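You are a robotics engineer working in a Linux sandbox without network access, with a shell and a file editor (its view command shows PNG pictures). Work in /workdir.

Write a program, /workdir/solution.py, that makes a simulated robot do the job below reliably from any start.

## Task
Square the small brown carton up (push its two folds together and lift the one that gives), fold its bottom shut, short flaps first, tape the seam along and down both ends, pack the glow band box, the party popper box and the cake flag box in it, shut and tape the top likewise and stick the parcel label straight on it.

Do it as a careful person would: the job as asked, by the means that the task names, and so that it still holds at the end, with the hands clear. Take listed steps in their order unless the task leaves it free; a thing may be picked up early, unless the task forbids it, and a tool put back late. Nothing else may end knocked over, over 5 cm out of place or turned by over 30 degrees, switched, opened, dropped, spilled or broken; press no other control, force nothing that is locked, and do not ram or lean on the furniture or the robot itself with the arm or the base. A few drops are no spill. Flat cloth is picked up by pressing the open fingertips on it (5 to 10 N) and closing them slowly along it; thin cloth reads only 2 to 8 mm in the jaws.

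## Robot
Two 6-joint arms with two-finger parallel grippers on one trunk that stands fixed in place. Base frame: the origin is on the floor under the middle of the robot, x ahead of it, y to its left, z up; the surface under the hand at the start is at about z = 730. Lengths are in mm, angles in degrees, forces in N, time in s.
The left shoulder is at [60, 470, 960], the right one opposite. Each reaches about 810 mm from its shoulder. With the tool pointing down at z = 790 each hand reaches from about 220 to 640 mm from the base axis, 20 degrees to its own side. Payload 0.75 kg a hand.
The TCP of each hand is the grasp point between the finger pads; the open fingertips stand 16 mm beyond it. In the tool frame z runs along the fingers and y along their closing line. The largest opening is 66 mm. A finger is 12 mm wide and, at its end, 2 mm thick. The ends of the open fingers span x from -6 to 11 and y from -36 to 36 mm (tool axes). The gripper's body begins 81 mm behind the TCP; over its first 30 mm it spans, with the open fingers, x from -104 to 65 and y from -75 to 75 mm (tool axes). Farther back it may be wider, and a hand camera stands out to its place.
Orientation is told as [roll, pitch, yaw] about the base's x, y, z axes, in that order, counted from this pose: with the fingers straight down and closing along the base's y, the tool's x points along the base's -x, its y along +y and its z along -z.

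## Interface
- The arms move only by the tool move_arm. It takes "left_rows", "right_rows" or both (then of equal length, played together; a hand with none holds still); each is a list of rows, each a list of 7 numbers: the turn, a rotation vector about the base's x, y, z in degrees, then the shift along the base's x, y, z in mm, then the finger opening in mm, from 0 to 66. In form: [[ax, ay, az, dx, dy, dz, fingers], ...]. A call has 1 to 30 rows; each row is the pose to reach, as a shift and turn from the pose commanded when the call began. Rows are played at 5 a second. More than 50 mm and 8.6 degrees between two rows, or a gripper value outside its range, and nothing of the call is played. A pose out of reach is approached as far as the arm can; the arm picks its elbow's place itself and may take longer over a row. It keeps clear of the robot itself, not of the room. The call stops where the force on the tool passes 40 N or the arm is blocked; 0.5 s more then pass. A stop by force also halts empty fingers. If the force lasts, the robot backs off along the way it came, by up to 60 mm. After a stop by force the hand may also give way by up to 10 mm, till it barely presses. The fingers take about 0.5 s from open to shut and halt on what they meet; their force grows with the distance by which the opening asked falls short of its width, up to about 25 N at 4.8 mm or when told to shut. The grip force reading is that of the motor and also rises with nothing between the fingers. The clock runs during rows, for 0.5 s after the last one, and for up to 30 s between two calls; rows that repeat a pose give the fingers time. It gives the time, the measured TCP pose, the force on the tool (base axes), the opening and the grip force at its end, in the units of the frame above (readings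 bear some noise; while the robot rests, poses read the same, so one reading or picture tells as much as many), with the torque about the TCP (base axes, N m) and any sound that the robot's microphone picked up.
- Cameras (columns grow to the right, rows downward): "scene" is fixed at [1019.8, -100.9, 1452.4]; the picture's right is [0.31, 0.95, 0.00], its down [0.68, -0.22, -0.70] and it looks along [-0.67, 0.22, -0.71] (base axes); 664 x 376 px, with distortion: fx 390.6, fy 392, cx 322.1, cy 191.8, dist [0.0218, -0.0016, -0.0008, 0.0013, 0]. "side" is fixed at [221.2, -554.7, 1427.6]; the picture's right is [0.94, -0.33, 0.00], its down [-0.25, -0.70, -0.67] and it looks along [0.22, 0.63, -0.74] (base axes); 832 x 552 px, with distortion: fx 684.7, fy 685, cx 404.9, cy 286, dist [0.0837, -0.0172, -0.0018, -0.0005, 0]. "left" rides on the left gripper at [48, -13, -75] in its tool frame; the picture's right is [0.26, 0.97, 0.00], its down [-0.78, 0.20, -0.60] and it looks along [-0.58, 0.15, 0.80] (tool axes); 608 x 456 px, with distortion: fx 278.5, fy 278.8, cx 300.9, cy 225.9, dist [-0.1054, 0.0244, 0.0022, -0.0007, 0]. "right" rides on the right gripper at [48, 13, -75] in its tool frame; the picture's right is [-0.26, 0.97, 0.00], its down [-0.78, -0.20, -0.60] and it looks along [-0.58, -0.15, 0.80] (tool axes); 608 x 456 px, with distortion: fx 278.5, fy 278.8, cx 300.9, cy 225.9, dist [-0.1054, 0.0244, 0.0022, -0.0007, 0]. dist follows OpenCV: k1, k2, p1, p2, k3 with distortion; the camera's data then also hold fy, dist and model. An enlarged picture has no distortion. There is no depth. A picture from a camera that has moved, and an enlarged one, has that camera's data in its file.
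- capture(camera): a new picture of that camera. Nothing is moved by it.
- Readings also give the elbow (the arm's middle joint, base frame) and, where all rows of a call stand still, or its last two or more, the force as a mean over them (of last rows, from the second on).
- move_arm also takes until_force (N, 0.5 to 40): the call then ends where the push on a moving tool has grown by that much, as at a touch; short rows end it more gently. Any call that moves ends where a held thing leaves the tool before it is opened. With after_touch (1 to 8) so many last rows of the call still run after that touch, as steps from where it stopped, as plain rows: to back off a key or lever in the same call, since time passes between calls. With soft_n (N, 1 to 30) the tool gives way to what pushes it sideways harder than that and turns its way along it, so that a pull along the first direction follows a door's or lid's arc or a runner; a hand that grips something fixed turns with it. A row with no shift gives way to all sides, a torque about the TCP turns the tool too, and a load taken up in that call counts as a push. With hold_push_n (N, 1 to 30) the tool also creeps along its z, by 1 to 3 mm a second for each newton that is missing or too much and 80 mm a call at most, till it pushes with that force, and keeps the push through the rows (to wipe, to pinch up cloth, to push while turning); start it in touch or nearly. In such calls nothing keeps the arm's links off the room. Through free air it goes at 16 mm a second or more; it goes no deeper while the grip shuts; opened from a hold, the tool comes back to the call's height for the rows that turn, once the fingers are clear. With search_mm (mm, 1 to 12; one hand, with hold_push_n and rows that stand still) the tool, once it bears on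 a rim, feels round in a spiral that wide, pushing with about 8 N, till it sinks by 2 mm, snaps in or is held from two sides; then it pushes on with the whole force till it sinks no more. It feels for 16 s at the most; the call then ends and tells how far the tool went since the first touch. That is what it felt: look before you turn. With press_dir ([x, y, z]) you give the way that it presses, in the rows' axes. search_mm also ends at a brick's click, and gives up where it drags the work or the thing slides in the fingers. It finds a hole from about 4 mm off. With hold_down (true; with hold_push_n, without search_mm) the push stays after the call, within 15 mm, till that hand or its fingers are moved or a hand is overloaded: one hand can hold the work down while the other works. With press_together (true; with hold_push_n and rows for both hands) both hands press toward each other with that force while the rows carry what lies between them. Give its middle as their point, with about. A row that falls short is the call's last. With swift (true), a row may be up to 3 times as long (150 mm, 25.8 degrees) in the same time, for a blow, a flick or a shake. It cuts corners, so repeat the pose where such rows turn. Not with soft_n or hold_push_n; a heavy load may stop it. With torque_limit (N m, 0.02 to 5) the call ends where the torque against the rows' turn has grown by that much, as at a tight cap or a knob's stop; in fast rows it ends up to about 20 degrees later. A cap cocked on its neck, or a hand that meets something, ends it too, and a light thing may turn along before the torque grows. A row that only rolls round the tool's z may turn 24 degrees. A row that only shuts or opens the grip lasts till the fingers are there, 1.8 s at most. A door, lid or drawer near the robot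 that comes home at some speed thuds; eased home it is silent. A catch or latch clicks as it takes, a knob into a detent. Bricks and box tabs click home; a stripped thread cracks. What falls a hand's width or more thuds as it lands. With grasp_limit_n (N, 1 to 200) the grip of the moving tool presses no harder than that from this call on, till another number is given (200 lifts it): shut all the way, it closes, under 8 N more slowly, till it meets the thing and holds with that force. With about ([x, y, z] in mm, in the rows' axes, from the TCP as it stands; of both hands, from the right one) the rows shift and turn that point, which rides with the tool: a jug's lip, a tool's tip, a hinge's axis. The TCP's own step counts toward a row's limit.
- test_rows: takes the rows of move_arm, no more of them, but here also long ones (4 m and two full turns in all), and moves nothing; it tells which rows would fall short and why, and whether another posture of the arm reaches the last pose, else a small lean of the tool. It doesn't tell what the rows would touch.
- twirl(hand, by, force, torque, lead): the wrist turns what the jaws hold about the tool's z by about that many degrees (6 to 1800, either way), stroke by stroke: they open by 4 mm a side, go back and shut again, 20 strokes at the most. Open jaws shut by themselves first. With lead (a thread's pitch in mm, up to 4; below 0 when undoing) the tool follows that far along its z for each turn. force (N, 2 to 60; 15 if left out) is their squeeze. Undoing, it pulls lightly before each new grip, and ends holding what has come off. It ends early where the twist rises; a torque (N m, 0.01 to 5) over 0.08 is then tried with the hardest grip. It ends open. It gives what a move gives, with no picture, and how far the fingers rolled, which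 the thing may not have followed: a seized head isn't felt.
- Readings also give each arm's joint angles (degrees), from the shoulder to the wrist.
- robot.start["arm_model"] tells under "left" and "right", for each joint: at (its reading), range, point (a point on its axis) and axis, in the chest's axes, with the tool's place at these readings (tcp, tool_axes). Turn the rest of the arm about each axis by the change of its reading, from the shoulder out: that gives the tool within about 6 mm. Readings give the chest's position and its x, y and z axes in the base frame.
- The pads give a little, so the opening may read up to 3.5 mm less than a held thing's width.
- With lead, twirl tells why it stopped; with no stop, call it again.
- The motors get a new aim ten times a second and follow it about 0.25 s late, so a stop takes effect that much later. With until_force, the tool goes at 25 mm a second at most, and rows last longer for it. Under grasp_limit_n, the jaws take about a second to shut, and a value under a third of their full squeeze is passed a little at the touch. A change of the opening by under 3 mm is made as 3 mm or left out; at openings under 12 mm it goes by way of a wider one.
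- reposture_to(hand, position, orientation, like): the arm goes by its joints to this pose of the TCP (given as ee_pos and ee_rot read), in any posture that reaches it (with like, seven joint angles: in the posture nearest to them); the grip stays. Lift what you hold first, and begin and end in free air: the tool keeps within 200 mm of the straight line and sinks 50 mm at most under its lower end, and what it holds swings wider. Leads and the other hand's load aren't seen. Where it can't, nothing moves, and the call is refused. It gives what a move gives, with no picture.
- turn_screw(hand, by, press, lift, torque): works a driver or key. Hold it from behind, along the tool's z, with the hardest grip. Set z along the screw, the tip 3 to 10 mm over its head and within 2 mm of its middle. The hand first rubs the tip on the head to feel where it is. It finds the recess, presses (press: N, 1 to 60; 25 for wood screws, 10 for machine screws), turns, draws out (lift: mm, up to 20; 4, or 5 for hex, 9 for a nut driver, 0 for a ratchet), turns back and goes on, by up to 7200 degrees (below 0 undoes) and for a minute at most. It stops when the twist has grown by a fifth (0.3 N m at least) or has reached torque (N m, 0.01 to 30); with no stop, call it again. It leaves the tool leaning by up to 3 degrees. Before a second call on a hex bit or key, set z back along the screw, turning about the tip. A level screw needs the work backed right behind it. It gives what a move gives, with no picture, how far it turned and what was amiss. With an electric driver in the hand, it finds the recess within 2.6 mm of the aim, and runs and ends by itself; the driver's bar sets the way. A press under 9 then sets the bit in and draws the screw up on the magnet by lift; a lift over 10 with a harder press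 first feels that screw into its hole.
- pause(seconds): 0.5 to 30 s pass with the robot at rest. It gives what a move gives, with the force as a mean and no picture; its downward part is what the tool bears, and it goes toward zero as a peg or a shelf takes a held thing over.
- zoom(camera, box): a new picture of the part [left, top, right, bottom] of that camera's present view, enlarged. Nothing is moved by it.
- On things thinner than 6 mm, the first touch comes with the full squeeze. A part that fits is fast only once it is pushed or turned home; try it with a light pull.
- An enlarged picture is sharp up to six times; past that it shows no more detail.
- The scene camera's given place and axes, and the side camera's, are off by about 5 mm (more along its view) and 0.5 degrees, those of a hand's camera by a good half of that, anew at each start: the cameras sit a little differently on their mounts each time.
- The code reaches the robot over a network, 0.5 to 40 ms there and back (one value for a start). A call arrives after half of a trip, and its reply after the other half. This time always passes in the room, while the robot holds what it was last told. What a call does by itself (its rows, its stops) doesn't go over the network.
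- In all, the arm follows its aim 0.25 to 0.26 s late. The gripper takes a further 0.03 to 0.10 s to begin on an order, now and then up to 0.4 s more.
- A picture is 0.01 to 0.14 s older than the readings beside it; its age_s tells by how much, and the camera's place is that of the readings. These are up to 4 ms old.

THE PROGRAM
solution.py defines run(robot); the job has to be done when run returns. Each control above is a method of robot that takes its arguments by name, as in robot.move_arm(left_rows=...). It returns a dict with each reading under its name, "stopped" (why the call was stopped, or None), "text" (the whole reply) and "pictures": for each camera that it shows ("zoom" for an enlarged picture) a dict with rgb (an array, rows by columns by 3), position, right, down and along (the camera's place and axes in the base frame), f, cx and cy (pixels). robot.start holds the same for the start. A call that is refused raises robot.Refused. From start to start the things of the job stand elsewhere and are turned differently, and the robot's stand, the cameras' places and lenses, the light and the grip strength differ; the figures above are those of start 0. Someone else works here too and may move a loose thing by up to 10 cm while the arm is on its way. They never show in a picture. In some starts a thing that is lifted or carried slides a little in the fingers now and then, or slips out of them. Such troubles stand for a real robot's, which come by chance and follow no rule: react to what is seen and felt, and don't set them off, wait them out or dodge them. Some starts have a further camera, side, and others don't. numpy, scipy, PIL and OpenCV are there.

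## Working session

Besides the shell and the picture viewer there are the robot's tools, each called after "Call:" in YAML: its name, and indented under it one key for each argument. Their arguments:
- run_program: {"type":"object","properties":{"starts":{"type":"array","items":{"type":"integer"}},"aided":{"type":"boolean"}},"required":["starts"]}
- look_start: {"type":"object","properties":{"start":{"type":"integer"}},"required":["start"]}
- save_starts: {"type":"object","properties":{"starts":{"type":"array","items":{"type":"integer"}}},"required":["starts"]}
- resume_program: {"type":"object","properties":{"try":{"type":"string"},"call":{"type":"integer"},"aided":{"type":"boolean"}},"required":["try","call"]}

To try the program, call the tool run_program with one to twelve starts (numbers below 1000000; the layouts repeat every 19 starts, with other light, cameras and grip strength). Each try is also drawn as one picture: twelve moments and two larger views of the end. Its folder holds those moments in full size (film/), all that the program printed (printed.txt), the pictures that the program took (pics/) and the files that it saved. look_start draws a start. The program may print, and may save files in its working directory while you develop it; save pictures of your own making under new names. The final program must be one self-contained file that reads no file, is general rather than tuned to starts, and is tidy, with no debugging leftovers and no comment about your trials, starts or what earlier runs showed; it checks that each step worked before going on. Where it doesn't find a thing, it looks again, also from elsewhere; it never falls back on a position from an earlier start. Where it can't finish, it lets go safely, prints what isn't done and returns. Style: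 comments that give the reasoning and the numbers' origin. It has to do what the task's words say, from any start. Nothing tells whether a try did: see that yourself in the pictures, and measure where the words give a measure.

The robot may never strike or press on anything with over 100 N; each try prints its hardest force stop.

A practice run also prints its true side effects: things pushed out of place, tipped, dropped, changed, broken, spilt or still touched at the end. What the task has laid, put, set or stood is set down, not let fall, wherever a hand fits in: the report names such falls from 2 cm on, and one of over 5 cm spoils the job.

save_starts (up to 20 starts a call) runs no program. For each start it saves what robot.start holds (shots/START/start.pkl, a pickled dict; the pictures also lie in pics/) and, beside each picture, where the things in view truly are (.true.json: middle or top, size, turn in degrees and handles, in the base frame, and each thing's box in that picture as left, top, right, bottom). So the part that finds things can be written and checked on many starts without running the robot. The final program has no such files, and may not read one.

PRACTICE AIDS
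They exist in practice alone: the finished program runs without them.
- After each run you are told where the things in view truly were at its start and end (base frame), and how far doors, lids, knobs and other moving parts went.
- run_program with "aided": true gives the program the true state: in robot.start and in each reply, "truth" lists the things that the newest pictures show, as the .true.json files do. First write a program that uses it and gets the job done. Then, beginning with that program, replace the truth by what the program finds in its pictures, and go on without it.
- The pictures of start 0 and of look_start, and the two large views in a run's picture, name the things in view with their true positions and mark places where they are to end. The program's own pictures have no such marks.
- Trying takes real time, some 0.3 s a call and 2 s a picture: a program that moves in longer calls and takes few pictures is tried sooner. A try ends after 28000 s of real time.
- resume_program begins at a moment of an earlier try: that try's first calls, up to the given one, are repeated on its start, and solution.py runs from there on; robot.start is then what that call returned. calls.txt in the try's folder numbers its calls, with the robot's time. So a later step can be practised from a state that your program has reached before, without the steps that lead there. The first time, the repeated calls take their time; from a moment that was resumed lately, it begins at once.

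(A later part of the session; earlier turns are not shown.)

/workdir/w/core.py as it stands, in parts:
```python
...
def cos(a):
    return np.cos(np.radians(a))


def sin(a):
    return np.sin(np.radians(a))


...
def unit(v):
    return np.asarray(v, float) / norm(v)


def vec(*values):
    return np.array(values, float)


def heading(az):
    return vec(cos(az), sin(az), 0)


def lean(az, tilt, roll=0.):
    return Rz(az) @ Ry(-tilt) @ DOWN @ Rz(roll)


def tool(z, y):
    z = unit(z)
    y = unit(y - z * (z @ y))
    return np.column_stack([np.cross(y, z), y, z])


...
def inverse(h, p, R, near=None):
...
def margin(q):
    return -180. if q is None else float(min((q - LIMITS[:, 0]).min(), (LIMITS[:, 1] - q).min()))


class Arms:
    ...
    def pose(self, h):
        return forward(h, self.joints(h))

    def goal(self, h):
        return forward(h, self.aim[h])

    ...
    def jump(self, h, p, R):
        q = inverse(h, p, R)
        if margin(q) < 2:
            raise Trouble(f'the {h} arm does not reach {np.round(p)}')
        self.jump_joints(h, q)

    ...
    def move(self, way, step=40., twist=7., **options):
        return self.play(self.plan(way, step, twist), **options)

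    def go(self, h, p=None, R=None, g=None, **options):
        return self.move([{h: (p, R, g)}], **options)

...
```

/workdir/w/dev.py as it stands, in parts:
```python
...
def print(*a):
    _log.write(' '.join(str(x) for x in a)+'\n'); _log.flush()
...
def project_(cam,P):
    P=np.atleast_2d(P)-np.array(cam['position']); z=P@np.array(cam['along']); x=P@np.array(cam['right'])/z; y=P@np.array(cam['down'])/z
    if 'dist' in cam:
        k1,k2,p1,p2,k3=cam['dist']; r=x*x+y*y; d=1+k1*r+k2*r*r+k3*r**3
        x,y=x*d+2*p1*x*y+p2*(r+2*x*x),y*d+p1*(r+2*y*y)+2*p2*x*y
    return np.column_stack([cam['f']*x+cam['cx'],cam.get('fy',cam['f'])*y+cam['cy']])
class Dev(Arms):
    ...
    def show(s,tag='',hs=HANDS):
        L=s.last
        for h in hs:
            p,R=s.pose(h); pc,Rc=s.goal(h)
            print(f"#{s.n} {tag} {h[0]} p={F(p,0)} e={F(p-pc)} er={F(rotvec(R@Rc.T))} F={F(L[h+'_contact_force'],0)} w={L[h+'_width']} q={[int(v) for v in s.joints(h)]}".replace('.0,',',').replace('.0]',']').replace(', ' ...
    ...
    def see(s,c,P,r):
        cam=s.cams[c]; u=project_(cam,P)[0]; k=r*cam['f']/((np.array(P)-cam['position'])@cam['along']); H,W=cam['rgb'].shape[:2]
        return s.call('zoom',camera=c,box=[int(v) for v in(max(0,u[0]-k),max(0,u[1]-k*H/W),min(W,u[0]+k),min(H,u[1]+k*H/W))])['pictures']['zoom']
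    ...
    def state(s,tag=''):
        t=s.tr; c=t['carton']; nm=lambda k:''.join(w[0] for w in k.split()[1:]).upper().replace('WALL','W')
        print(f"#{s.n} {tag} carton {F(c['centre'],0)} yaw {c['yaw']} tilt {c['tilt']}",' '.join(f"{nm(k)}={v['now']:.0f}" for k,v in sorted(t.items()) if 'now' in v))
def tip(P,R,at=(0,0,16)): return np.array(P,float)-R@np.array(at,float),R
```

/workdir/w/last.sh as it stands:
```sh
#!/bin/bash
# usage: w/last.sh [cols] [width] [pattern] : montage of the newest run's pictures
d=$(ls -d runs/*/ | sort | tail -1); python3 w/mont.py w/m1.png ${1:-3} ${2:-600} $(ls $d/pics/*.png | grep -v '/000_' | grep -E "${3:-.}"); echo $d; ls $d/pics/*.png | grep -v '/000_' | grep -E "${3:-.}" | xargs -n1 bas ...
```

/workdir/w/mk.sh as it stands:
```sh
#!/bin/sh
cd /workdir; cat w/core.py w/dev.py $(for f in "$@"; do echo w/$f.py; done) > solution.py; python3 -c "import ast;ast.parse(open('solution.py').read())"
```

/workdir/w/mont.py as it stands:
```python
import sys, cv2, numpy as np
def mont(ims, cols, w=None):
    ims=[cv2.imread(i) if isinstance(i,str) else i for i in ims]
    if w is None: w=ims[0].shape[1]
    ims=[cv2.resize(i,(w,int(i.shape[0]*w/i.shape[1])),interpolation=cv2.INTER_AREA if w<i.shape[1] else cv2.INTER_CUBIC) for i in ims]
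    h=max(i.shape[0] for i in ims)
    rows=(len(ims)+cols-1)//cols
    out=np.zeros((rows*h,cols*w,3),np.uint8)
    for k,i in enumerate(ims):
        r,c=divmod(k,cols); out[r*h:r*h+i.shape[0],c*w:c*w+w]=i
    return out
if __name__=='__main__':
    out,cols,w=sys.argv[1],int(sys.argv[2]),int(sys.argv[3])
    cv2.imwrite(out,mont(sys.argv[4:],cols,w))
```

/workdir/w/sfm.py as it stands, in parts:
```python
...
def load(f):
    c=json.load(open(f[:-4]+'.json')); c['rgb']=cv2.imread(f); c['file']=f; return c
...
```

View /workdir/w/m1.png

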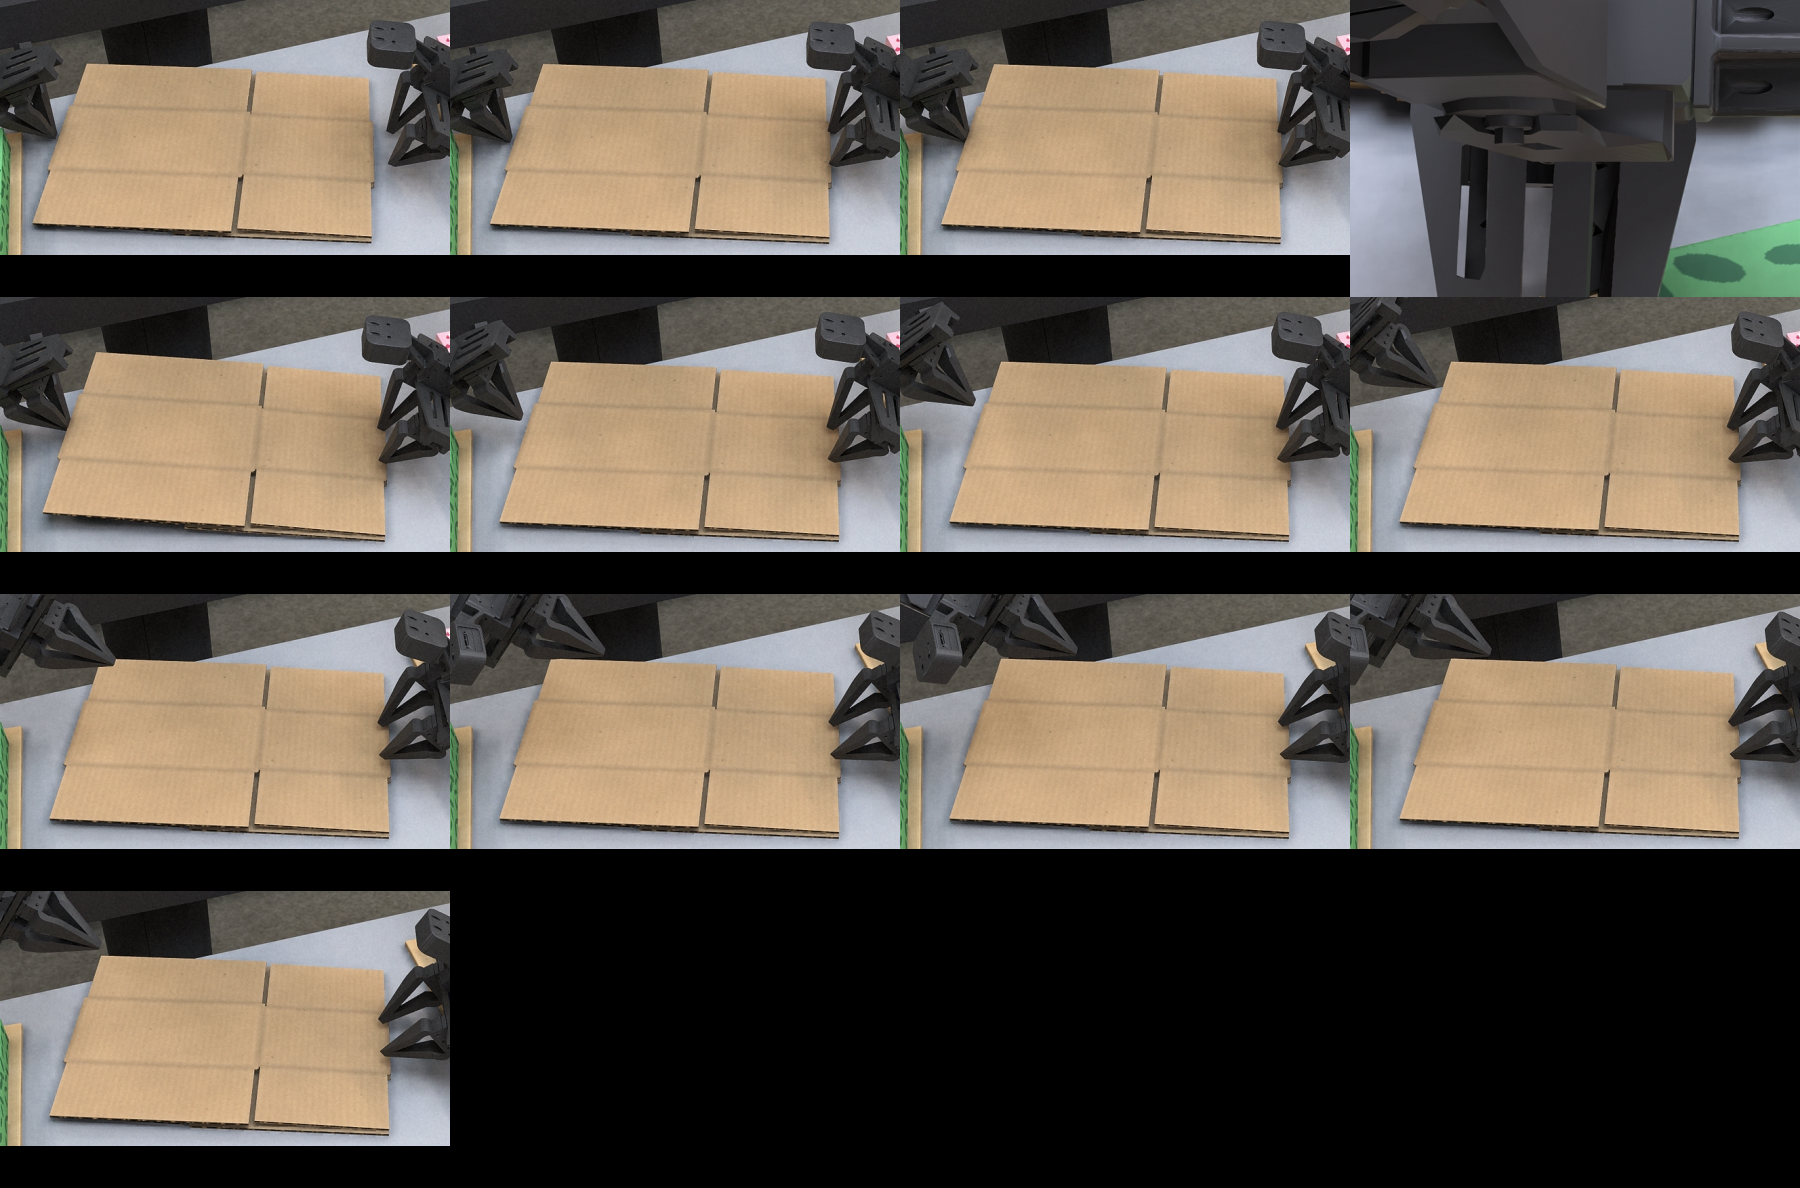

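```bash
cd /workdir
cat > w/lay.py <<'E'
import json,glob,numpy as np,cv2
def things(n):
    T={}
    for f in glob.glob(f'/workdir/shots/{n}/pics/*.true.json'):
        d=json.load(open(f))
        for t in (d if isinstance(d,list) else d.get('things',d)): T[t['name'].replace('small brown ','')]=t
    return T
def rect(t,size=None,off=(0,0)):
    a=np.radians(t['yaw']); R=np.array([[np.cos(a),-np.sin(a)],[np.sin(a),np.cos(a)]]); s=np.array(size or t['size'][:2])/2
    return np.array([t['centre'][:2]+R@(s*k+off) for k in([1,1],[1,-1],[-1,-1],[-1,1])])
if __name__=='__main__':
    im=np.full((650,1300,3),255,np.uint8); P=lambda p:np.int32(np.c_[650-p[:,1],750-p[:,0]])
    for x in range(100,800,100): cv2.line(im,(0,750-x),(1300,750-x),(220,220,220)); cv2.putText(im,str(x),(0,750-x),0,.4,(0,0,0))
    for y in range(-600,700,100): cv2.line(im,(650-y,0),(650-y,650),(220,220,220)); cv2.putText(im,str(y),(650-y,12),0,.4,(0,0,0))
    col={'carton':(60,120,180),'glow band box':(0,160,0),'party popper box':(200,0,0),'cake flag box':(200,100,255),'label feeder':(0,0,0),'order board':(160,160,160),'tape gun board':(160,160,160),'red tape gun':(0,0,255)}
    names=set()
    for n in range(19):
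        T=things(n); names|=set(T)
        for k,c in col.items():
            if k in T: cv2.polylines(im,[P(rect(T[k],(370,245),(75,0)) if k=='carton' else rect(T[k]))],True,c)
    cv2.imwrite('/workdir/w/m1.png',im); print([n for n in names if 'carton' not in n])
E
python3 w/lay.py
```

```text
['label feeder', 'order board', 'party popper box', 'parcel label', 'yellow birthday t-shirt', 'cake flag box', 'glow band box']
```

View /workdir/w/m1.png

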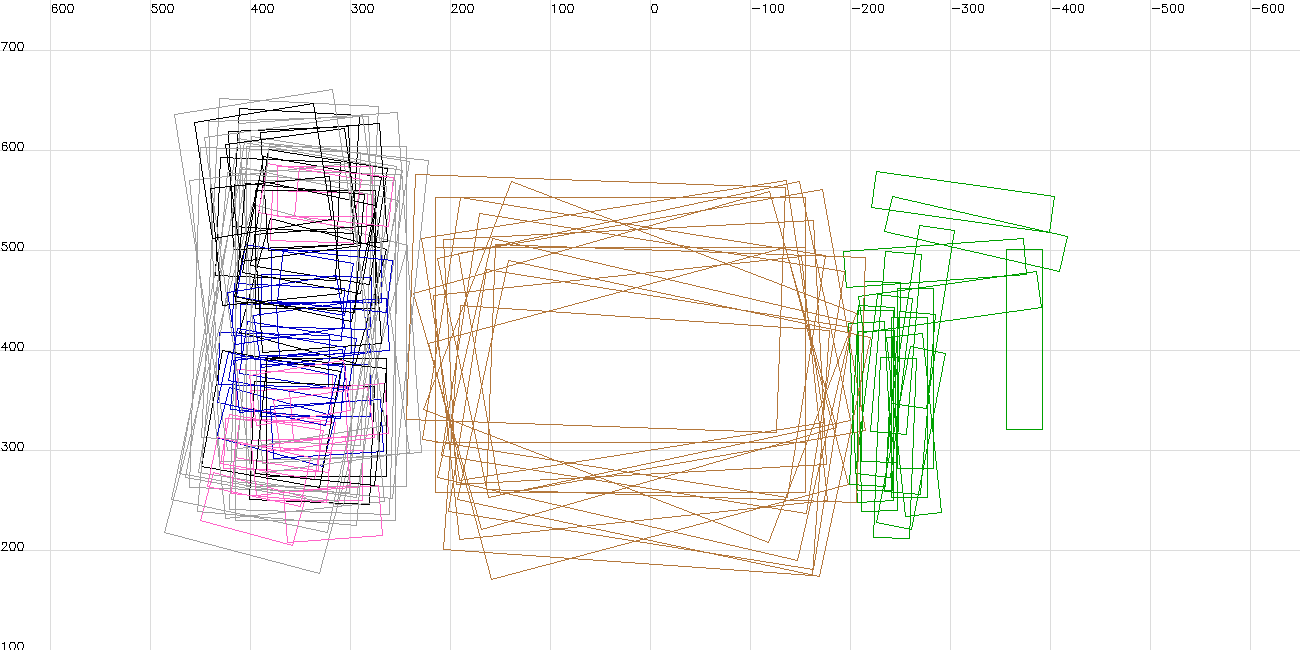

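```bash
cd /workdir && cat > w/e8.py <<'E'
def run(robot):
    b=Dev(robot); C=vec(415,80,730); az=69; u=heading(az)
    Rl=lean(az+180,0); Rr=lean(az,0)
    L=C+110*u; F0=C-260*u
    T=(-6,0,16)
    def both(l,r,**k): return b.move([{'left':(*tip(l,Rl,T),50),'right':(*tip(r,Rr,T),50)}],**k)
    def st(t): b.see('scene',C-70*u+40*Z,260); b.state(t); b.show(t)
    b.jump('left',*tip(L+15*u+120*Z,Rl)); b.jump('right',*tip(F0-12*u+120*Z,Rr))
    both(L+15*u+30*Z,F0-12*u+30*Z)
    both(L+15*u+1*Z,F0-12*u+2*Z,step=10); st('down')
    for d in (0,4,8,12,16,20):
        both(L+(4-d/2)*u+1*Z,F0+(d/2-4)*u+2*Z,step=4); st(f'd{d}')
    b.see('scene',L,70);b.see('scene',F0,70)
    for z in (5,10,20,30):
        both(L-6*u+1*Z,F0+(6+z*z/200)*u+(2+z)*Z,step=4); st(f'z{z}')
E
w/mk.sh e8
```

```text
(no output)
```

Call:
run_program:
  starts: [0]
  aided: true

```text
start 0: the program ran to its end; ended at 15 s after 27 calls; force stops 0; side effects: ship carton back is still touched; ship carton left is still touched; picture: runs/013_start0/film.png
truly, at the start (base frame, mm): small brown carton middle [415.0, 80.0, 732.0], turned -111.0 degrees; glow band box middle [407.0, -246.0, 757.0], turned -5.0 degrees; small brown carton inside top [373.0, 96.0, 808.0], turned -111.0 degrees; party popper box middle [438.0, 362.0, 760.0], turned -93.0 degrees; cake flag box middle [353.0, 366.0, 755.0], turned -93.0 degrees; parcel label middle [553.0, 355.0, 814.0], turned -93.0 degrees; small brown carton back wall middle [361.0, -60.0, 741.0], turned to 178.0 degrees (shut 90.0, open 0.0); small brown carton right wall middle [348.0, -93.0, 734.0], turned to 2.0 degrees (shut 90.0, open 0.0); small brown carton back bottom flap middle [278.0, -28.0, 741.0], turned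 to 0.0 degrees (shut 90.0, open 0.0); small brown carton back top flap middle [444.0, -92.0, 741.0], turned to 0.0 degrees (shut 90.0, open 0.0); small brown carton right bottom flap middle [269.0, -62.0, 734.0], turned to -0.0 degrees (shut 90.0, open 0.0); small brown carton right top flap middle [427.0, -124.0, 734.0], turned to -0.0 degrees (shut 90.0, open 0.0); order board middle [478.0, 360.0, 734.0], turned -93.0 degrees; label feeder middle [579.0, 354.0, 776.0], turned -93.0 degrees; yellow birthday t-shirt middle [400.0, 619.0, 758.0], its own corners (two of the hem, then the upper outer ends) [[337.0, 637.0, 732.0], [366.0, 550.0, 732.0], [396.0, 523.0, 731.0], [356.0, 701.0, 731.0]], the middle of its top edge [500.0, 598.0, 732.0], 20% lying open; small brown carton front bottom flap middle [332.0, 112.0, 732.0], turned to 0.0 degrees (shut 90.0, open 0.0)
truly, at the end (base frame, mm): small brown carton middle [417.0, 84.0, 739.0], turned -111.0 degrees; glow band box middle [407.0, -246.0, 757.0], turned -5.0 degrees; small brown carton inside top [378.0, 105.0, 815.0], turned -111.0 degrees; party popper box middle [438.0, 362.0, 760.0], turned -93.0 degrees; cake flag box middle [353.0, 366.0, 755.0], turned -93.0 degrees; parcel label middle [553.0, 355.0, 814.0], turned -93.0 degrees; small brown carton left wall middle [430.0, 117.0, 743.0], turned to 2.0 degrees (shut 90.0, open 0.0); small brown carton right wall middle [351.0, -88.0, 753.0], turned to 2.0 degrees (shut 90.0, open 0.0); small brown carton left bottom flap middle [351.0, 148.0, 743.0], turned to 0.0 degrees (shut 90.0, open 0.0); small brown carton right bottom flap middle [272.0, -57.0, 753.0], turned to -0.0 degrees (shut 90.0, open 0.0); small brown carton back wall middle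 [364.0, -55.0, 758.0], turned to 178.0 degrees (shut 90.0, open 0.0); small brown carton left top flap middle [509.0, 86.0, 743.0], turned to 0.0 degrees (shut 90.0, open 0.0); small brown carton right top flap middle [430.0, -119.0, 753.0], turned to -0.0 degrees (shut 90.0, open 0.0); small brown carton front bottom flap middle [335.0, 116.0, 739.0], turned to 0.0 degrees (shut 90.0, open 0.0); small brown carton back bottom flap middle [281.0, -23.0, 758.0], turned to 0.0 degrees (shut 90.0, open 0.0); small brown carton front top flap middle [500.0, 52.0, 739.0], turned to 0.0 degrees (shut 90.0, open 0.0)
truly, parts that move: small brown carton back wall turns from 90 (shut) to 0 (open) degrees: 178 at the start, 178 to 178 on the way, 178 at the end; small brown carton right wall turns from 90 (shut) to 0 (open) degrees: 2 at the start, 2 to 2 on the way, 2 at the end; small brown carton back bottom flap turns from 90 (shut) to 0 (open) degrees: 0 at the start, 0 to 0 on the way, 0 at the end; small brown carton back top flap turns from 90 (shut) to 0 (open) degrees: 0 at the start, 0 to 0 on the way, 0 at the end; small brown carton right bottom flap turns from 90 (shut) to 0 (open) degrees: -0 at the start, -0 to -0 on the way, -0 at the end; small brown carton right top flap turns from 90 (shut) to 0 (open) degrees: -0 at the start, -0 to -0 on the way, -0 at the end; small brown carton front bottom flap turns from 90 (shut) to 0 (open) degrees: 0 at the start, 0 to 0 on the way, 0 at the end; small brown carton left wall turns from 90 (shut) to 0 (open) degrees: 2 at the start, 2 to 2 on the way, 2 at the end
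```

```bash
cd /workdir && cat runs/013_start0/log.txt | cut -c1-200 | sed -E 's/[A-Z]{2}F=-?0 //g'; w/last.sh 4 450
```

```text
#5 down carton [415.0, 80.0, 732.0] yaw -111.0 tilt 0 BW=178 LW=2 RW=2
#5 down l p=[462,204,747] e=[0.2,1.5,-0.2] er=[0.3,-0,-0.1] F=[-8,4,4] w=49.5 q=[33,43,85,0,50,-77]
#5 down r p=[317,-179,747] e=[1.6,0.2,-0.8] er=[0,0.2,-0.3] F=[-1,-2,5] w=49.5 q=[48,31,111,0,37,-20]
#7 d0 carton [415.0, 80.0, 732.0] yaw -111.0 tilt 0 BW=178 LW=2 RW=2
#7 d0 l p=[459,193,748] e=[1.2,1.1,1.2] er=[0,-0.4,-0.2] F=[-8,6,2] w=49.5 q=[34,43,85,0,50,-76]
#7 d0 r p=[318,-171,747] e=[0,1,-0.9] er=[-0,0,-0.6] F=[-6,-8,3] w=49.5 q=[49,31,109,0,38,-19]
#9 d4 carton [415.0, 80.0, 732.0] yaw -111.0 tilt 0 BW=178 LW=2 RW=2
#9 d4 l p=[459,191,747] e=[1.6,0.7,0.3] er=[0,-0.3,-0.3] F=[-9,7,3] w=49.5 q=[35,44,84,0,51,-76]
#9 d4 r p=[319,-170,747] e=[-0.1,0.5,-0.9] er=[-0,0,-0.7] F=[-7,-9,4] w=49.5 q=[49,32,109,0,38,-19]
#11 d8 carton [416.0, 82.0, 732.0] yaw -111.0 tilt 0 BW=178 LW=2 RW=2
#11 d8 l p=[458,189,748] e=[1.4,1,0.7] er=[0,-0.3,-0.3] F=[-8,6,2] w=49.5 q=[35,43,84,0,51,-75]
#11 d8 r p=[319,-168,747] e=[-0.2,0.3,-0.8] er=[-0,0,-0.7] F=[-5,-9,4] w=49.5 q=[49,32,109,0,38,-18]
#13 d12 carton [416.0, 83.0, 732.0] yaw -111.0 tilt 0 BW=178 LW=2 RW=2
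#13 d12 l p=[458,188,747] e=[2.2,1.2,-0] er=[0,-0.3,-0.3] F=[-7,7,3] w=49.5 q=[35,44,84,0,51,-75]
#13 d12 r p=[320,-167,747] e=[-0.8,-0.1,-0.6] er=[-0.2,0.1,-0.8] F=[-7,-12,5] w=49.5 q=[49,32,108,0,39,-18]
#15 d16 carton [416.0, 83.0, 732.0] yaw -111.0 tilt 0 BW=178 LW=2 RW=2
#15 d16 l p=[458,188,747] e=[3,3.2,0.1] er=[0.2,-0.2,-0.2] F=[-8,9,3] w=49.5 q=[35,44,84,0,51,-75]
#15 d16 r p=[320,-167,747] e=[-1.3,-1.9,-0.5] er=[-0.4,0.3,-0.8] F=[-9,-13,7] w=49.5 q=[49,32,108,0,39,-18]
#17 d20 carton [416.0, 83.0, 732.0] yaw -111.0 tilt 0 BW=178 LW=2 RW=2
#17 d20 l p=[459,188,747] e=[4.2,5.1,0.3] er=[0.3,-0.3,-0.3] F=[-8,10,2] w=49.5 q=[35,44,83,0,51,-75]
#17 d20 r p=[320,-166,747] e=[-1.9,-3.6,-0.5] er=[-0.7,0.4,-0.9] F=[-10,-15,10] w=49.5 q=[49,32,108,0,39,-18]
#21 z5 carton [417.0, 84.0, 732.0] yaw -111.0 tilt 0 BW=178 LW=2 RW=2
#21 z5 l p=[459,188,747] e=[4.7,5.5,0] er=[0.5,-0.2,-0.3] F=[-7,11,3] w=49.5 q=[35,44,83,0,51,-75]
#21 z5 r p=[320,-166,749] e=[-1.6,-3.2,-4.2] er=[-0.7,0.7,-0.9] F=[-1,-4,-6] w=49.5 q=[49,32,107,0,40,-18]
#23 z10 carton [417.0, 84.0, 733.0] yaw -111.0 tilt 1 BW=178 LW=2 RW=2
#23 z10 l p=[459,188,747] e=[4.9,5.6,0] er=[0.6,-0.3,-0.3] F=[-6,11,3] w=49.5 q=[35,44,83,0,51,-75]
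#23 z10 r p=[320,-166,752] e=[-1.6,-3.4,-5.6] er=[-0.7,0.7,-0.9] F=[-2,-5,-6] w=49.5 q=[49,32,107,0,41,-18]
#25 z20 carton [417.0, 84.0, 736.0] yaw -111.0 tilt 2 BW=178 LW=2 RW=2
#25 z20 l p=[459,188,747] e=[5,5.5,0] er=[0.6,-0.3,-0.3] F=[-4,10,2] w=49.5 q=[35,44,83,0,52,-75]
#25 z20 r p=[321,-165,762] e=[-1.9,-4.4,-5.9] er=[-0.8,0.8,-0.9] F=[-3,-7,-7] w=49.5 q=[49,30,107,0,42,-18]
#27 z30 carton [417.0, 84.0, 739.0] yaw -111.0 tilt 4 BW=178 LW=2 RW=2
#27 z30 l p=[460,189,747] e=[5.3,6,0.1] er=[0.5,-0.4,-0.3] F=[-5,11,2] w=49.5 q=[35,44,83,0,51,-75]
#27 z30 r p=[321,-164,772] e=[-2.3,-5.9,-6.3] er=[-1.1,0.9,-0.9] F=[-3,-10,-6] w=49.5 q=[49,29,106,0,44,-18]
runs/013_start0/
006_zoom.png 008_zoom.png 010_zoom.png 012_zoom.png 014_zoom.png 016_zoom.png 018_zoom.png 019_zoom.png 020_zoom.png 023_zoom.png 025_zoom.png 027_zoom.png 029_zoom.png 
```

```bash
cd /workdir && python3 - <<'E'
s=open('w/dev.py').read()
s=s.replace("""for k,v in sorted(t.items()) if 'now' in v))""","""for k,v in sorted(t.items()) if 'now' in v and (abs(v['now'])>=.5) and k not in('carton back wall',)))""")
open('w/dev.py','w').write(s)
E
cat > w/e9.py <<'E'
def run(robot):
    b=Dev(robot,resume=('013_start0',27)); C=vec(415,80,730); az=69; u=heading(az)
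    def st(t): b.see('scene',C-70*u+40*Z,260); b.state(t); b.show(t)
    for d in range(7):
        b.move([{'left':(b.goal('left')[0]-3*u,),'right':(b.goal('right')[0]+3*u,)}],step=2); st(f'd{d}')
        if b.tr['carton right wall']['now']>4: break
    b.see('scene',C-110*u,120)
E
w/mk.sh e9
```

```text
(no output)
```

Call:
resume_program:
  try: "013_start0"
  call: 27
  aided: true

```text
start 0: the program ran to its end; ended at 22 s after 15 calls; force stops 0; side effects: ship carton back is still touched; ship carton left is still touched; picture: runs/014_start0/film.png
truly, at the start (base frame, mm): small brown carton middle [415.0, 80.0, 732.0], turned -111.0 degrees; glow band box middle [407.0, -246.0, 757.0], turned -5.0 degrees; small brown carton inside top [373.0, 96.0, 808.0], turned -111.0 degrees; party popper box middle [438.0, 362.0, 760.0], turned -93.0 degrees; cake flag box middle [353.0, 366.0, 755.0], turned -93.0 degrees; parcel label middle [553.0, 355.0, 814.0], turned -93.0 degrees; small brown carton back wall middle [361.0, -60.0, 741.0], turned to 178.0 degrees (shut 90.0, open 0.0); small brown carton right wall middle [348.0, -93.0, 734.0], turned to 2.0 degrees (shut 90.0, open 0.0); small brown carton back bottom flap middle [278.0, -28.0, 741.0], turned to 0.0 degrees (shut 90.0, open 0.0); small brown carton back top flap middle [444.0, -92.0, 741.0], turned to 0.0 degrees (shut 90.0, open 0.0); small brown carton right bottom flap middle [269.0, -62.0, 734.0], turned to -0.0 degrees (shut 90.0, open 0.0); small brown carton right top flap middle [427.0, -124.0, 734.0], turned to -0.0 degrees (shut 90.0, open 0.0); order board middle [478.0, 360.0, 734.0], turned -93.0 degrees; label feeder middle [579.0, 354.0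, 776.0], turned -93.0 degrees; yellow birthday t-shirt middle [400.0, 619.0, 758.0], its own corners (two of the hem, then the upper outer ends) [[337.0, 637.0, 732.0], [366.0, 550.0, 732.0], [396.0, 523.0, 731.0], [356.0, 701.0, 731.0]], the middle of its top edge [500.0, 598.0, 732.0], 20% lying open; small brown carton front bottom flap middle [332.0, 112.0, 732.0], turned to 0.0 degrees (shut 90.0, open 0.0)
truly, at the end (base frame, mm): small brown carton middle [424.0, 88.0, 737.0], turned -111.0 degrees; glow band box middle [407.0, -246.0, 757.0], turned -5.0 degrees; small brown carton inside top [384.0, 108.0, 814.0], turned -111.0 degrees; party popper box middle [438.0, 362.0, 760.0], turned -93.0 degrees; cake flag box middle [353.0, 366.0, 755.0], turned -93.0 degrees; parcel label middle [553.0, 355.0, 814.0], turned -93.0 degrees; small brown carton left wall middle [437.0, 121.0, 742.0], turned to 2.0 degrees (shut 90.0, open 0.0); small brown carton right wall middle [356.0, -84.0, 750.0], turned to 2.0 degrees (shut 90.0, open 0.0); small brown carton left bottom flap middle [358.0, 152.0, 742.0], turned to 0.0 degrees (shut 90.0, open 0.0); small brown carton right bottom flap middle [277.0, -53.0, 750.0], turned to -0.0 degrees (shut 90.0, open 0.0); small brown carton back wall middle [369.0, -51.0, 754.0], turned to 178.0 degrees (shut 90.0, open 0.0); small brown carton left top flap middle [516.0, 90.0, 742.0], turned to 0.0 degrees (shut 90.0, open 0.0); small brown carton right top flap middle [435.0, -115.0, 749.0], turned to -0.0 degrees (shut 90.0, open 0.0); small brown carton front bottom flap middle [341.0, 120.0, 738.0], turned to 0.0 degrees (shut 90.0, open 0.0); small brown carton back bottom flap middle [287.0, -19.0, 755.0],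 turned to 0.0 degrees (shut 90.0, open 0.0); small brown carton front top flap middle [506.0, 55.0, 737.0], turned to 0.0 degrees (shut 90.0, open 0.0)
truly, parts that move: small brown carton back wall turns from 90 (shut) to 0 (open) degrees: 178 at the start, 178 to 178 on the way, 178 at the end; small brown carton right wall turns from 90 (shut) to 0 (open) degrees: 2 at the start, 2 to 2 on the way, 2 at the end; small brown carton back bottom flap turns from 90 (shut) to 0 (open) degrees: 0 at the start, 0 to 0 on the way, 0 at the end; small brown carton back top flap turns from 90 (shut) to 0 (open) degrees: 0 at the start, 0 to 0 on the way, 0 at the end; small brown carton right bottom flap turns from 90 (shut) to 0 (open) degrees: -0 at the start, -0 to -0 on the way, -0 at the end; small brown carton right top flap turns from 90 (shut) to 0 (open) degrees: -0 at the start, -0 to -0 on the way, -0 at the end; small brown carton front bottom flap turns from 90 (shut) to 0 (open) degrees: 0 at the start, 0 to 0 on the way, 0 at the end; small brown carton left wall turns from 90 (shut) to 0 (open) degrees: 2 at the start, 2 to 2 on the way, 2 at the end
```

```bash
cd /workdir && cat runs/014_start0/log.txt | cut -c1-200; w/last.sh 3 500
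```

```text
#29 d0 carton [418.0, 85.0, 739.0] yaw -111.0 tilt 4 LW=2 RW=2
#29 d0 l p=[461,190,747] e=[7.2,9.7,0.2] er=[0.7,-0.4,-0.2] F=[-4,13,3] w=49.5 q=[35,44,83,-1,51,-75]
#29 d0 r p=[322,-163,773] e=[-2.5,-7.6,-4.5] er=[-1.2,1.1,-0.8] F=[-10,-17,2] w=49.5 q=[49,29,106,0,45,-18]
#31 d1 carton [419.0, 86.0, 739.0] yaw -111.0 tilt 4 LW=2 RW=2
#31 d1 l p=[461,190,747] e=[9,13.3,0.1] er=[1,-0.4,-0.2] F=[-6,17,4] w=49.5 q=[35,44,83,-1,52,-75]
#31 d1 r p=[323,-163,773] e=[-2.8,-9.7,-5.4] er=[-1.3,1.1,-0.8] F=[-12,-20,3] w=49.5 q=[49,30,105,0,45,-18]
#33 d2 carton [420.0, 86.0, 739.0] yaw -111.0 tilt 4 LW=2 RW=2
#33 d2 l p=[462,191,747] e=[11.1,16.4,-0.1] er=[1.2,-0.5,-0.2] F=[-5,18,5] w=49.5 q=[35,44,83,-1,52,-74]
#33 d2 r p=[324,-162,772] e=[-2.9,-11.9,-6.2] er=[-1.8,1.2,-0.9] F=[-13,-22,4] w=49.5 q=[49,30,105,0,46,-18]
#35 d3 carton [421.0, 86.0, 738.0] yaw -111.0 tilt 3 LW=2 RW=2
#35 d3 l p=[463,191,747] e=[13.3,19.8,0] er=[1.5,-0.6,-0.3] F=[-6,22,7] w=49.5 q=[35,44,82,-1,52,-74]
#35 d3 r p=[324,-161,770] e=[-3.3,-14.2,-7.6] er=[-2.3,1.4,-1] F=[-13,-25,3] w=49.5 q=[49,31,104,0,46,-18]
#37 d4 carton [422.0, 87.0, 738.0] yaw -111.0 tilt 3 LW=2 RW=2
#37 d4 l p=[464,192,747] e=[15.4,22.8,-0.2] er=[1.7,-0.7,-0.3] F=[-3,23,6] w=49.5 q=[35,45,82,-2,52,-74]
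#37 d4 r p=[325,-161,769] e=[-3.6,-16.8,-9.3] er=[-2.8,1.6,-1] F=[-14,-29,4] w=49.5 q=[49,31,104,0,47,-17]
#39 d5 carton [423.0, 87.0, 738.0] yaw -111.0 tilt 3 LW=2 RW=2
#39 d5 l p=[465,192,747] e=[17.1,26.3,-0.2] er=[1.9,-0.8,-0.3] F=[-5,26,8] w=49.5 q=[35,45,82,-2,52,-74]
#39 d5 r p=[326,-161,768] e=[-3.8,-18.9,-9.7] er=[-3.1,1.7,-1.1] F=[-16,-31,4] w=49.5 q=[49,32,103,0,47,-17]
#41 d6 carton [424.0, 88.0, 737.0] yaw -111.0 tilt 3 LW=2 RW=2
#41 d6 l p=[466,193,747] e=[19.5,29.5,0] er=[2.2,-0.8,-0.4] F=[-3,29,6] w=49.5 q=[35,45,81,-2,53,-74]
#41 d6 r p=[327,-160,767] e=[-4.3,-21.3,-10.7] er=[-3.4,2,-1.3] F=[-15,-33,4] w=49.5 q=[49,32,102,0,48,-17]
runs/014_start0/
030_zoom.png 032_zoom.png 035_zoom.png 037_zoom.png 039_zoom.png 041_zoom.png 043_zoom.png 045_zoom.png 046_zoom.png 
```

```bash
cd /workdir && python3 w/mont.py w/m1.png 2 800 runs/014_start0/pics/04[56]_zoom.png runs/013_start0/pics/0{19,20}_zoom.png
```

```text
(no output)
```

View /workdir/w/m1.png

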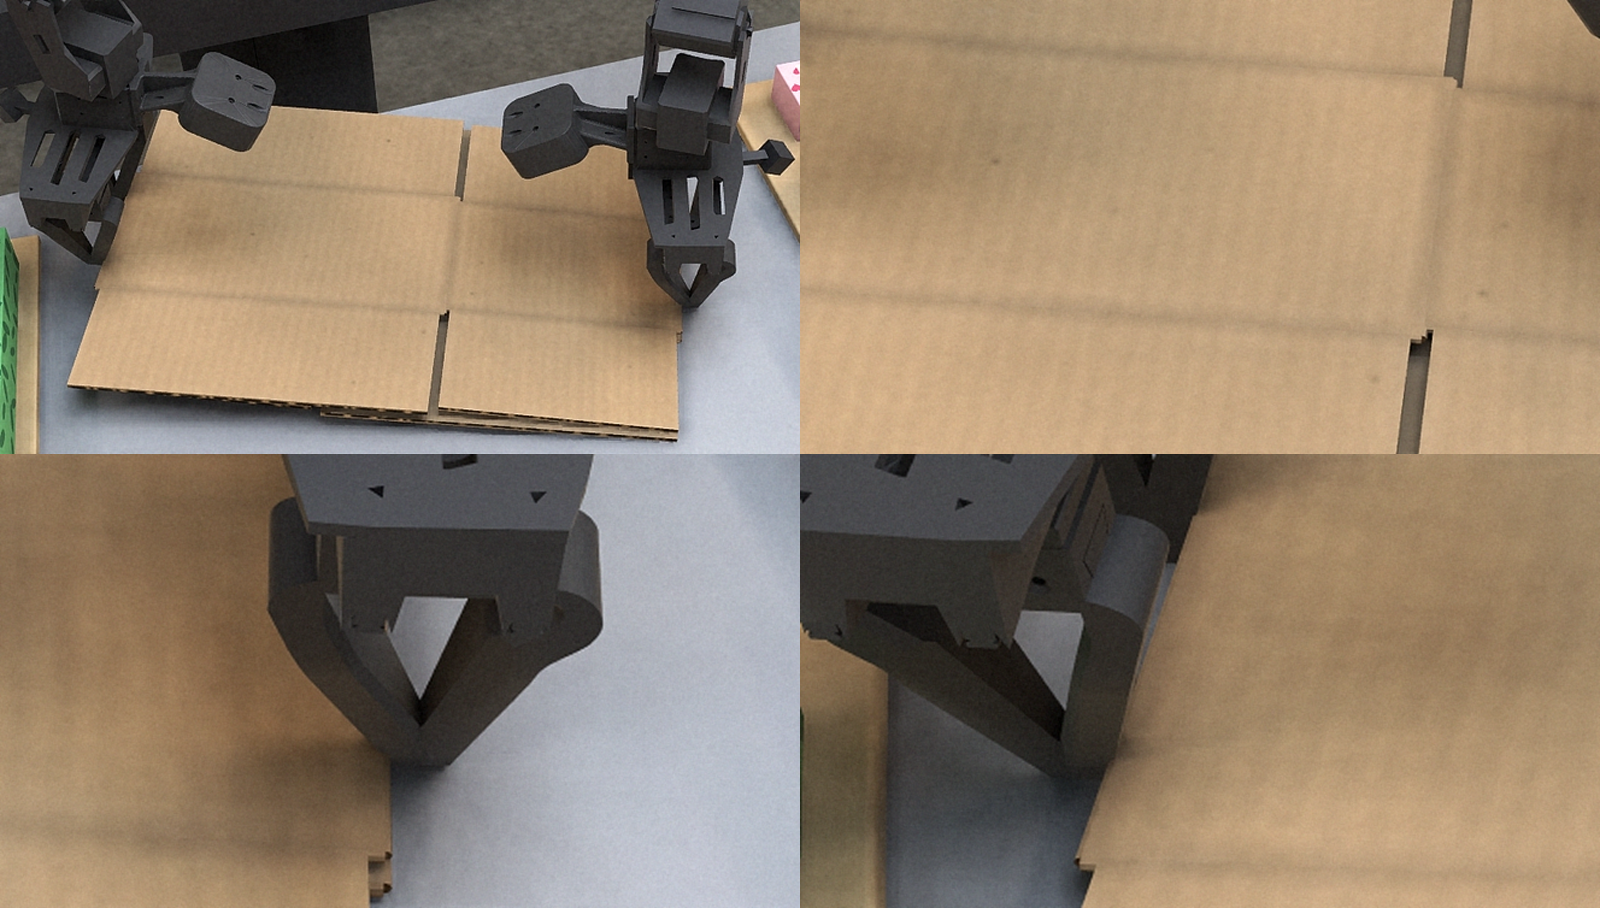

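```bash
cd /workdir && cat > w/e10.py <<'E'
def run(robot):
    b=Dev(robot); cam=b.cams['scene']; P=vec(470,-60,900); h='right'
    v=unit(P-cam['position'])
    b.jump('left',vec(300,400,1000),lean(0,0))
    z=unit(np.cross(v,[0.2,-0.35,1])); z=z if z[1]>0 else -z
    def shot(tag,R,ax):
        for c,r in((vec(0,0,-20),80),(vec(0,0,-90),230)):
            p,T=b.pose(h); pic=b.see('scene',p+T@c,r); im=cv2.cvtColor(pic['rgb'],cv2.COLOR_RGB2BGR); im=cv2.resize(np.uint8(255*(im/255.)**.6),None,fx=1.4,fy=1.4)
            g=10 if r<100 else 25; n=6 if r<100 else 5
            for k in range(-n,n+1):
                a=project_(pic,[p+T@(ax*k*g+Z*zz) for zz in(-250,20)])*1.4; cv2.line(im,*np.int32(a),(0,255,0) if k else (0,0,255),1); cv2.putText(im,str(k*g),np.int32(a[1]),0,.35,(255,255,255))
            for zz in range(-250,21,g):
                a=project_(pic,[p+T@(ax*k*g+Z*zz) for k in(-n,n)])*1.4; cv2.line(im,*np.int32(a),(0,255,0) if zz else (0,0,255),1); cv2.putText(im,str(zz),np.int32(a[1]),0,.35,(255,255,255))
            cv2.imwrite(f'g_{tag}_{r}.png',im)
    for tag,y,ax in(('xz',v,X),('yz',np.cross(z,v),Y)):
        for s in(1,-1):
            R=tool(z,s*y); q=inverse(h,P,R); print(tag,s,q)
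            if margin(q)>5:
                try: b.jump(h,P,R); b.go(h,g=40); b.go(h); shot(tag,R,ax); break
                except robot.Refused as e: print(e)
E
w/mk.sh e10
```

```text
(no output)
```

Call:
run_program:
  starts: [0]
  aided: true

```text
start 0: the program ran to its end; ended at 1 s after 1 calls; force stops 0; side effects: none; picture: runs/015_start0/film.png
truly, at the start (base frame, mm): small brown carton middle [415.0, 80.0, 732.0], turned -111.0 degrees; glow band box middle [407.0, -246.0, 757.0], turned -5.0 degrees; small brown carton inside top [373.0, 96.0, 808.0], turned -111.0 degrees; party popper box middle [438.0, 362.0, 760.0], turned -93.0 degrees; cake flag box middle [353.0, 366.0, 755.0], turned -93.0 degrees; parcel label middle [553.0, 355.0, 814.0], turned -93.0 degrees; small brown carton back wall middle [361.0, -60.0, 741.0], turned to 178.0 degrees (shut 90.0, open 0.0); small brown carton right wall middle [348.0, -93.0, 734.0], turned to 2.0 degrees (shut 90.0, open 0.0); small brown carton back bottom flap middle [278.0, -28.0, 741.0], turned to 0.0 degrees (shut 90.0, open 0.0); small brown carton back top flap middle [444.0, -92.0, 741.0], turned to 0.0 degrees (shut 90.0, open 0.0); small brown carton right bottom flap middle [269.0, -62.0, 734.0], turned to -0.0 degrees (shut 90.0, open 0.0); small brown carton right top flap middle [427.0, -124.0, 734.0], turned to -0.0 degrees (shut 90.0, open 0.0); order board middle [478.0, 360.0, 734.0], turned -93.0 degrees; label feeder middle [579.0, 354.0, 776.0], turned -93.0 degrees; yellow birthday t-shirt middle [400.0, 619.0, 758.0], its own corners (two of the hem, then the upper outer ends) [[337.0, 637.0, 732.0], [366.0, 550.0, 732.0], [396.0, 523.0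, 731.0], [356.0, 701.0, 731.0]], the middle of its top edge [500.0, 598.0, 732.0], 20% lying open; small brown carton front bottom flap middle [332.0, 112.0, 732.0], turned to 0.0 degrees (shut 90.0, open 0.0)
truly, at the end (base frame, mm): small brown carton middle [415.0, 80.0, 732.0], turned -111.0 degrees; glow band box middle [407.0, -246.0, 757.0], turned -5.0 degrees; small brown carton inside top [373.0, 96.0, 808.0], turned -111.0 degrees; party popper box middle [438.0, 362.0, 760.0], turned -93.0 degrees; cake flag box middle [353.0, 366.0, 755.0], turned -93.0 degrees; parcel label middle [553.0, 355.0, 814.0], turned -93.0 degrees; small brown carton back wall middle [361.0, -60.0, 741.0], turned to 178.0 degrees (shut 90.0, open 0.0); small brown carton right wall middle [348.0, -93.0, 734.0], turned to 2.0 degrees (shut 90.0, open 0.0); small brown carton back bottom flap middle [278.0, -28.0, 741.0], turned to 0.0 degrees (shut 90.0, open 0.0); small brown carton back top flap middle [444.0, -92.0, 741.0], turned to 0.0 degrees (shut 90.0, open 0.0); small brown carton right bottom flap middle [269.0, -62.0, 734.0], turned to -0.0 degrees (shut 90.0, open 0.0); small brown carton right top flap middle [427.0, -124.0, 734.0], turned to -0.0 degrees (shut 90.0, open 0.0); small brown carton front bottom flap middle [332.0, 112.0, 732.0], turned to 0.0 degrees (shut 90.0, open 0.0); small brown carton left wall middle [428.0, 112.0, 738.0], turned to 2.0 degrees (shut 90.0, open 0.0); small brown carton front top flap middle [498.0, 48.0, 732.0], turned to 0.0 degrees (shut 90.0, open 0.0); small brown carton left bottom flap middle [348.0, 143.0, 738.0], turned to 0.0 degrees (shut 90.0, open 0.0)
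truly, parts that move: small brown carton back wall turns from 90 (shut) to 0 (open) degrees: 178 at the start, 178 to 178 on the way, 178 at the end; small brown carton right wall turns from 90 (shut) to 0 (open) degrees: 2 at the start, 2 to 2 on the way, 2 at the end; small brown carton back bottom flap turns from 90 (shut) to 0 (open) degrees: 0 at the start, 0 to 0 on the way, 0 at the end; small brown carton back top flap turns from 90 (shut) to 0 (open) degrees: 0 at the start, 0 to 0 on the way, 0 at the end; small brown carton right bottom flap turns from 90 (shut) to 0 (open) degrees: -0 at the start, -0 to -0 on the way, -0 at the end; small brown carton right top flap turns from 90 (shut) to 0 (open) degrees: -0 at the start, -0 to -0 on the way, -0 at the end; small brown carton front bottom flap turns from 90 (shut) to 0 (open) degrees: 0 at the start, 0 to 0 on the way, 0 at the end; small brown carton left wall turns from 90 (shut) to 0 (open) degrees: 2 at the start, 2 to 2 on the way, 2 at the end
```

```bash
cd /workdir && cat runs/015_start0/log.txt; python3 w/mont.py w/m1.png 2 930 runs/015_start0/g_*.png
```

```text
xz 1 [ 26.48426833  66.81539051  64.10825743 111.12303427  98.71131734
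 179.71714898]
xz -1 [ 26.48426833  66.81539051  64.10825743 111.12303427  98.71131734
  -0.28285102]
yz 1 [ 26.48426833  66.81539051  64.10825743 111.12303427  98.71131734
 -90.28285102]
yz -1 [ 26.48426833  66.81539051  64.10825743 111.12303427  98.71131734
  89.71714898][ WARN:0@0.009] global loadsave.cpp:275 findDecoder imread_('runs/015_start0/g_*.png'): can't open/read file: check file path/integrity
Traceback (most recent call last):
  File "/workdir/w/mont.py", line 14, in <module>
    cv2.imwrite(out,mont(sys.argv[4:],cols,w))
                    ~~~~^^^^^^^^^^^^^^^^^^^^^
  File "/workdir/w/mont.py", line 5, in mont
    ims=[cv2.resize(i,(w,int(i.shape[0]*w/i.shape[1])),interpolation=cv2.INTER_AREA if w<i.shape[1] else cv2.INTER_CUBIC) for i in ims]
                             ^^^^^^^
AttributeError: 'NoneType' object has no attribute 'shape'
```

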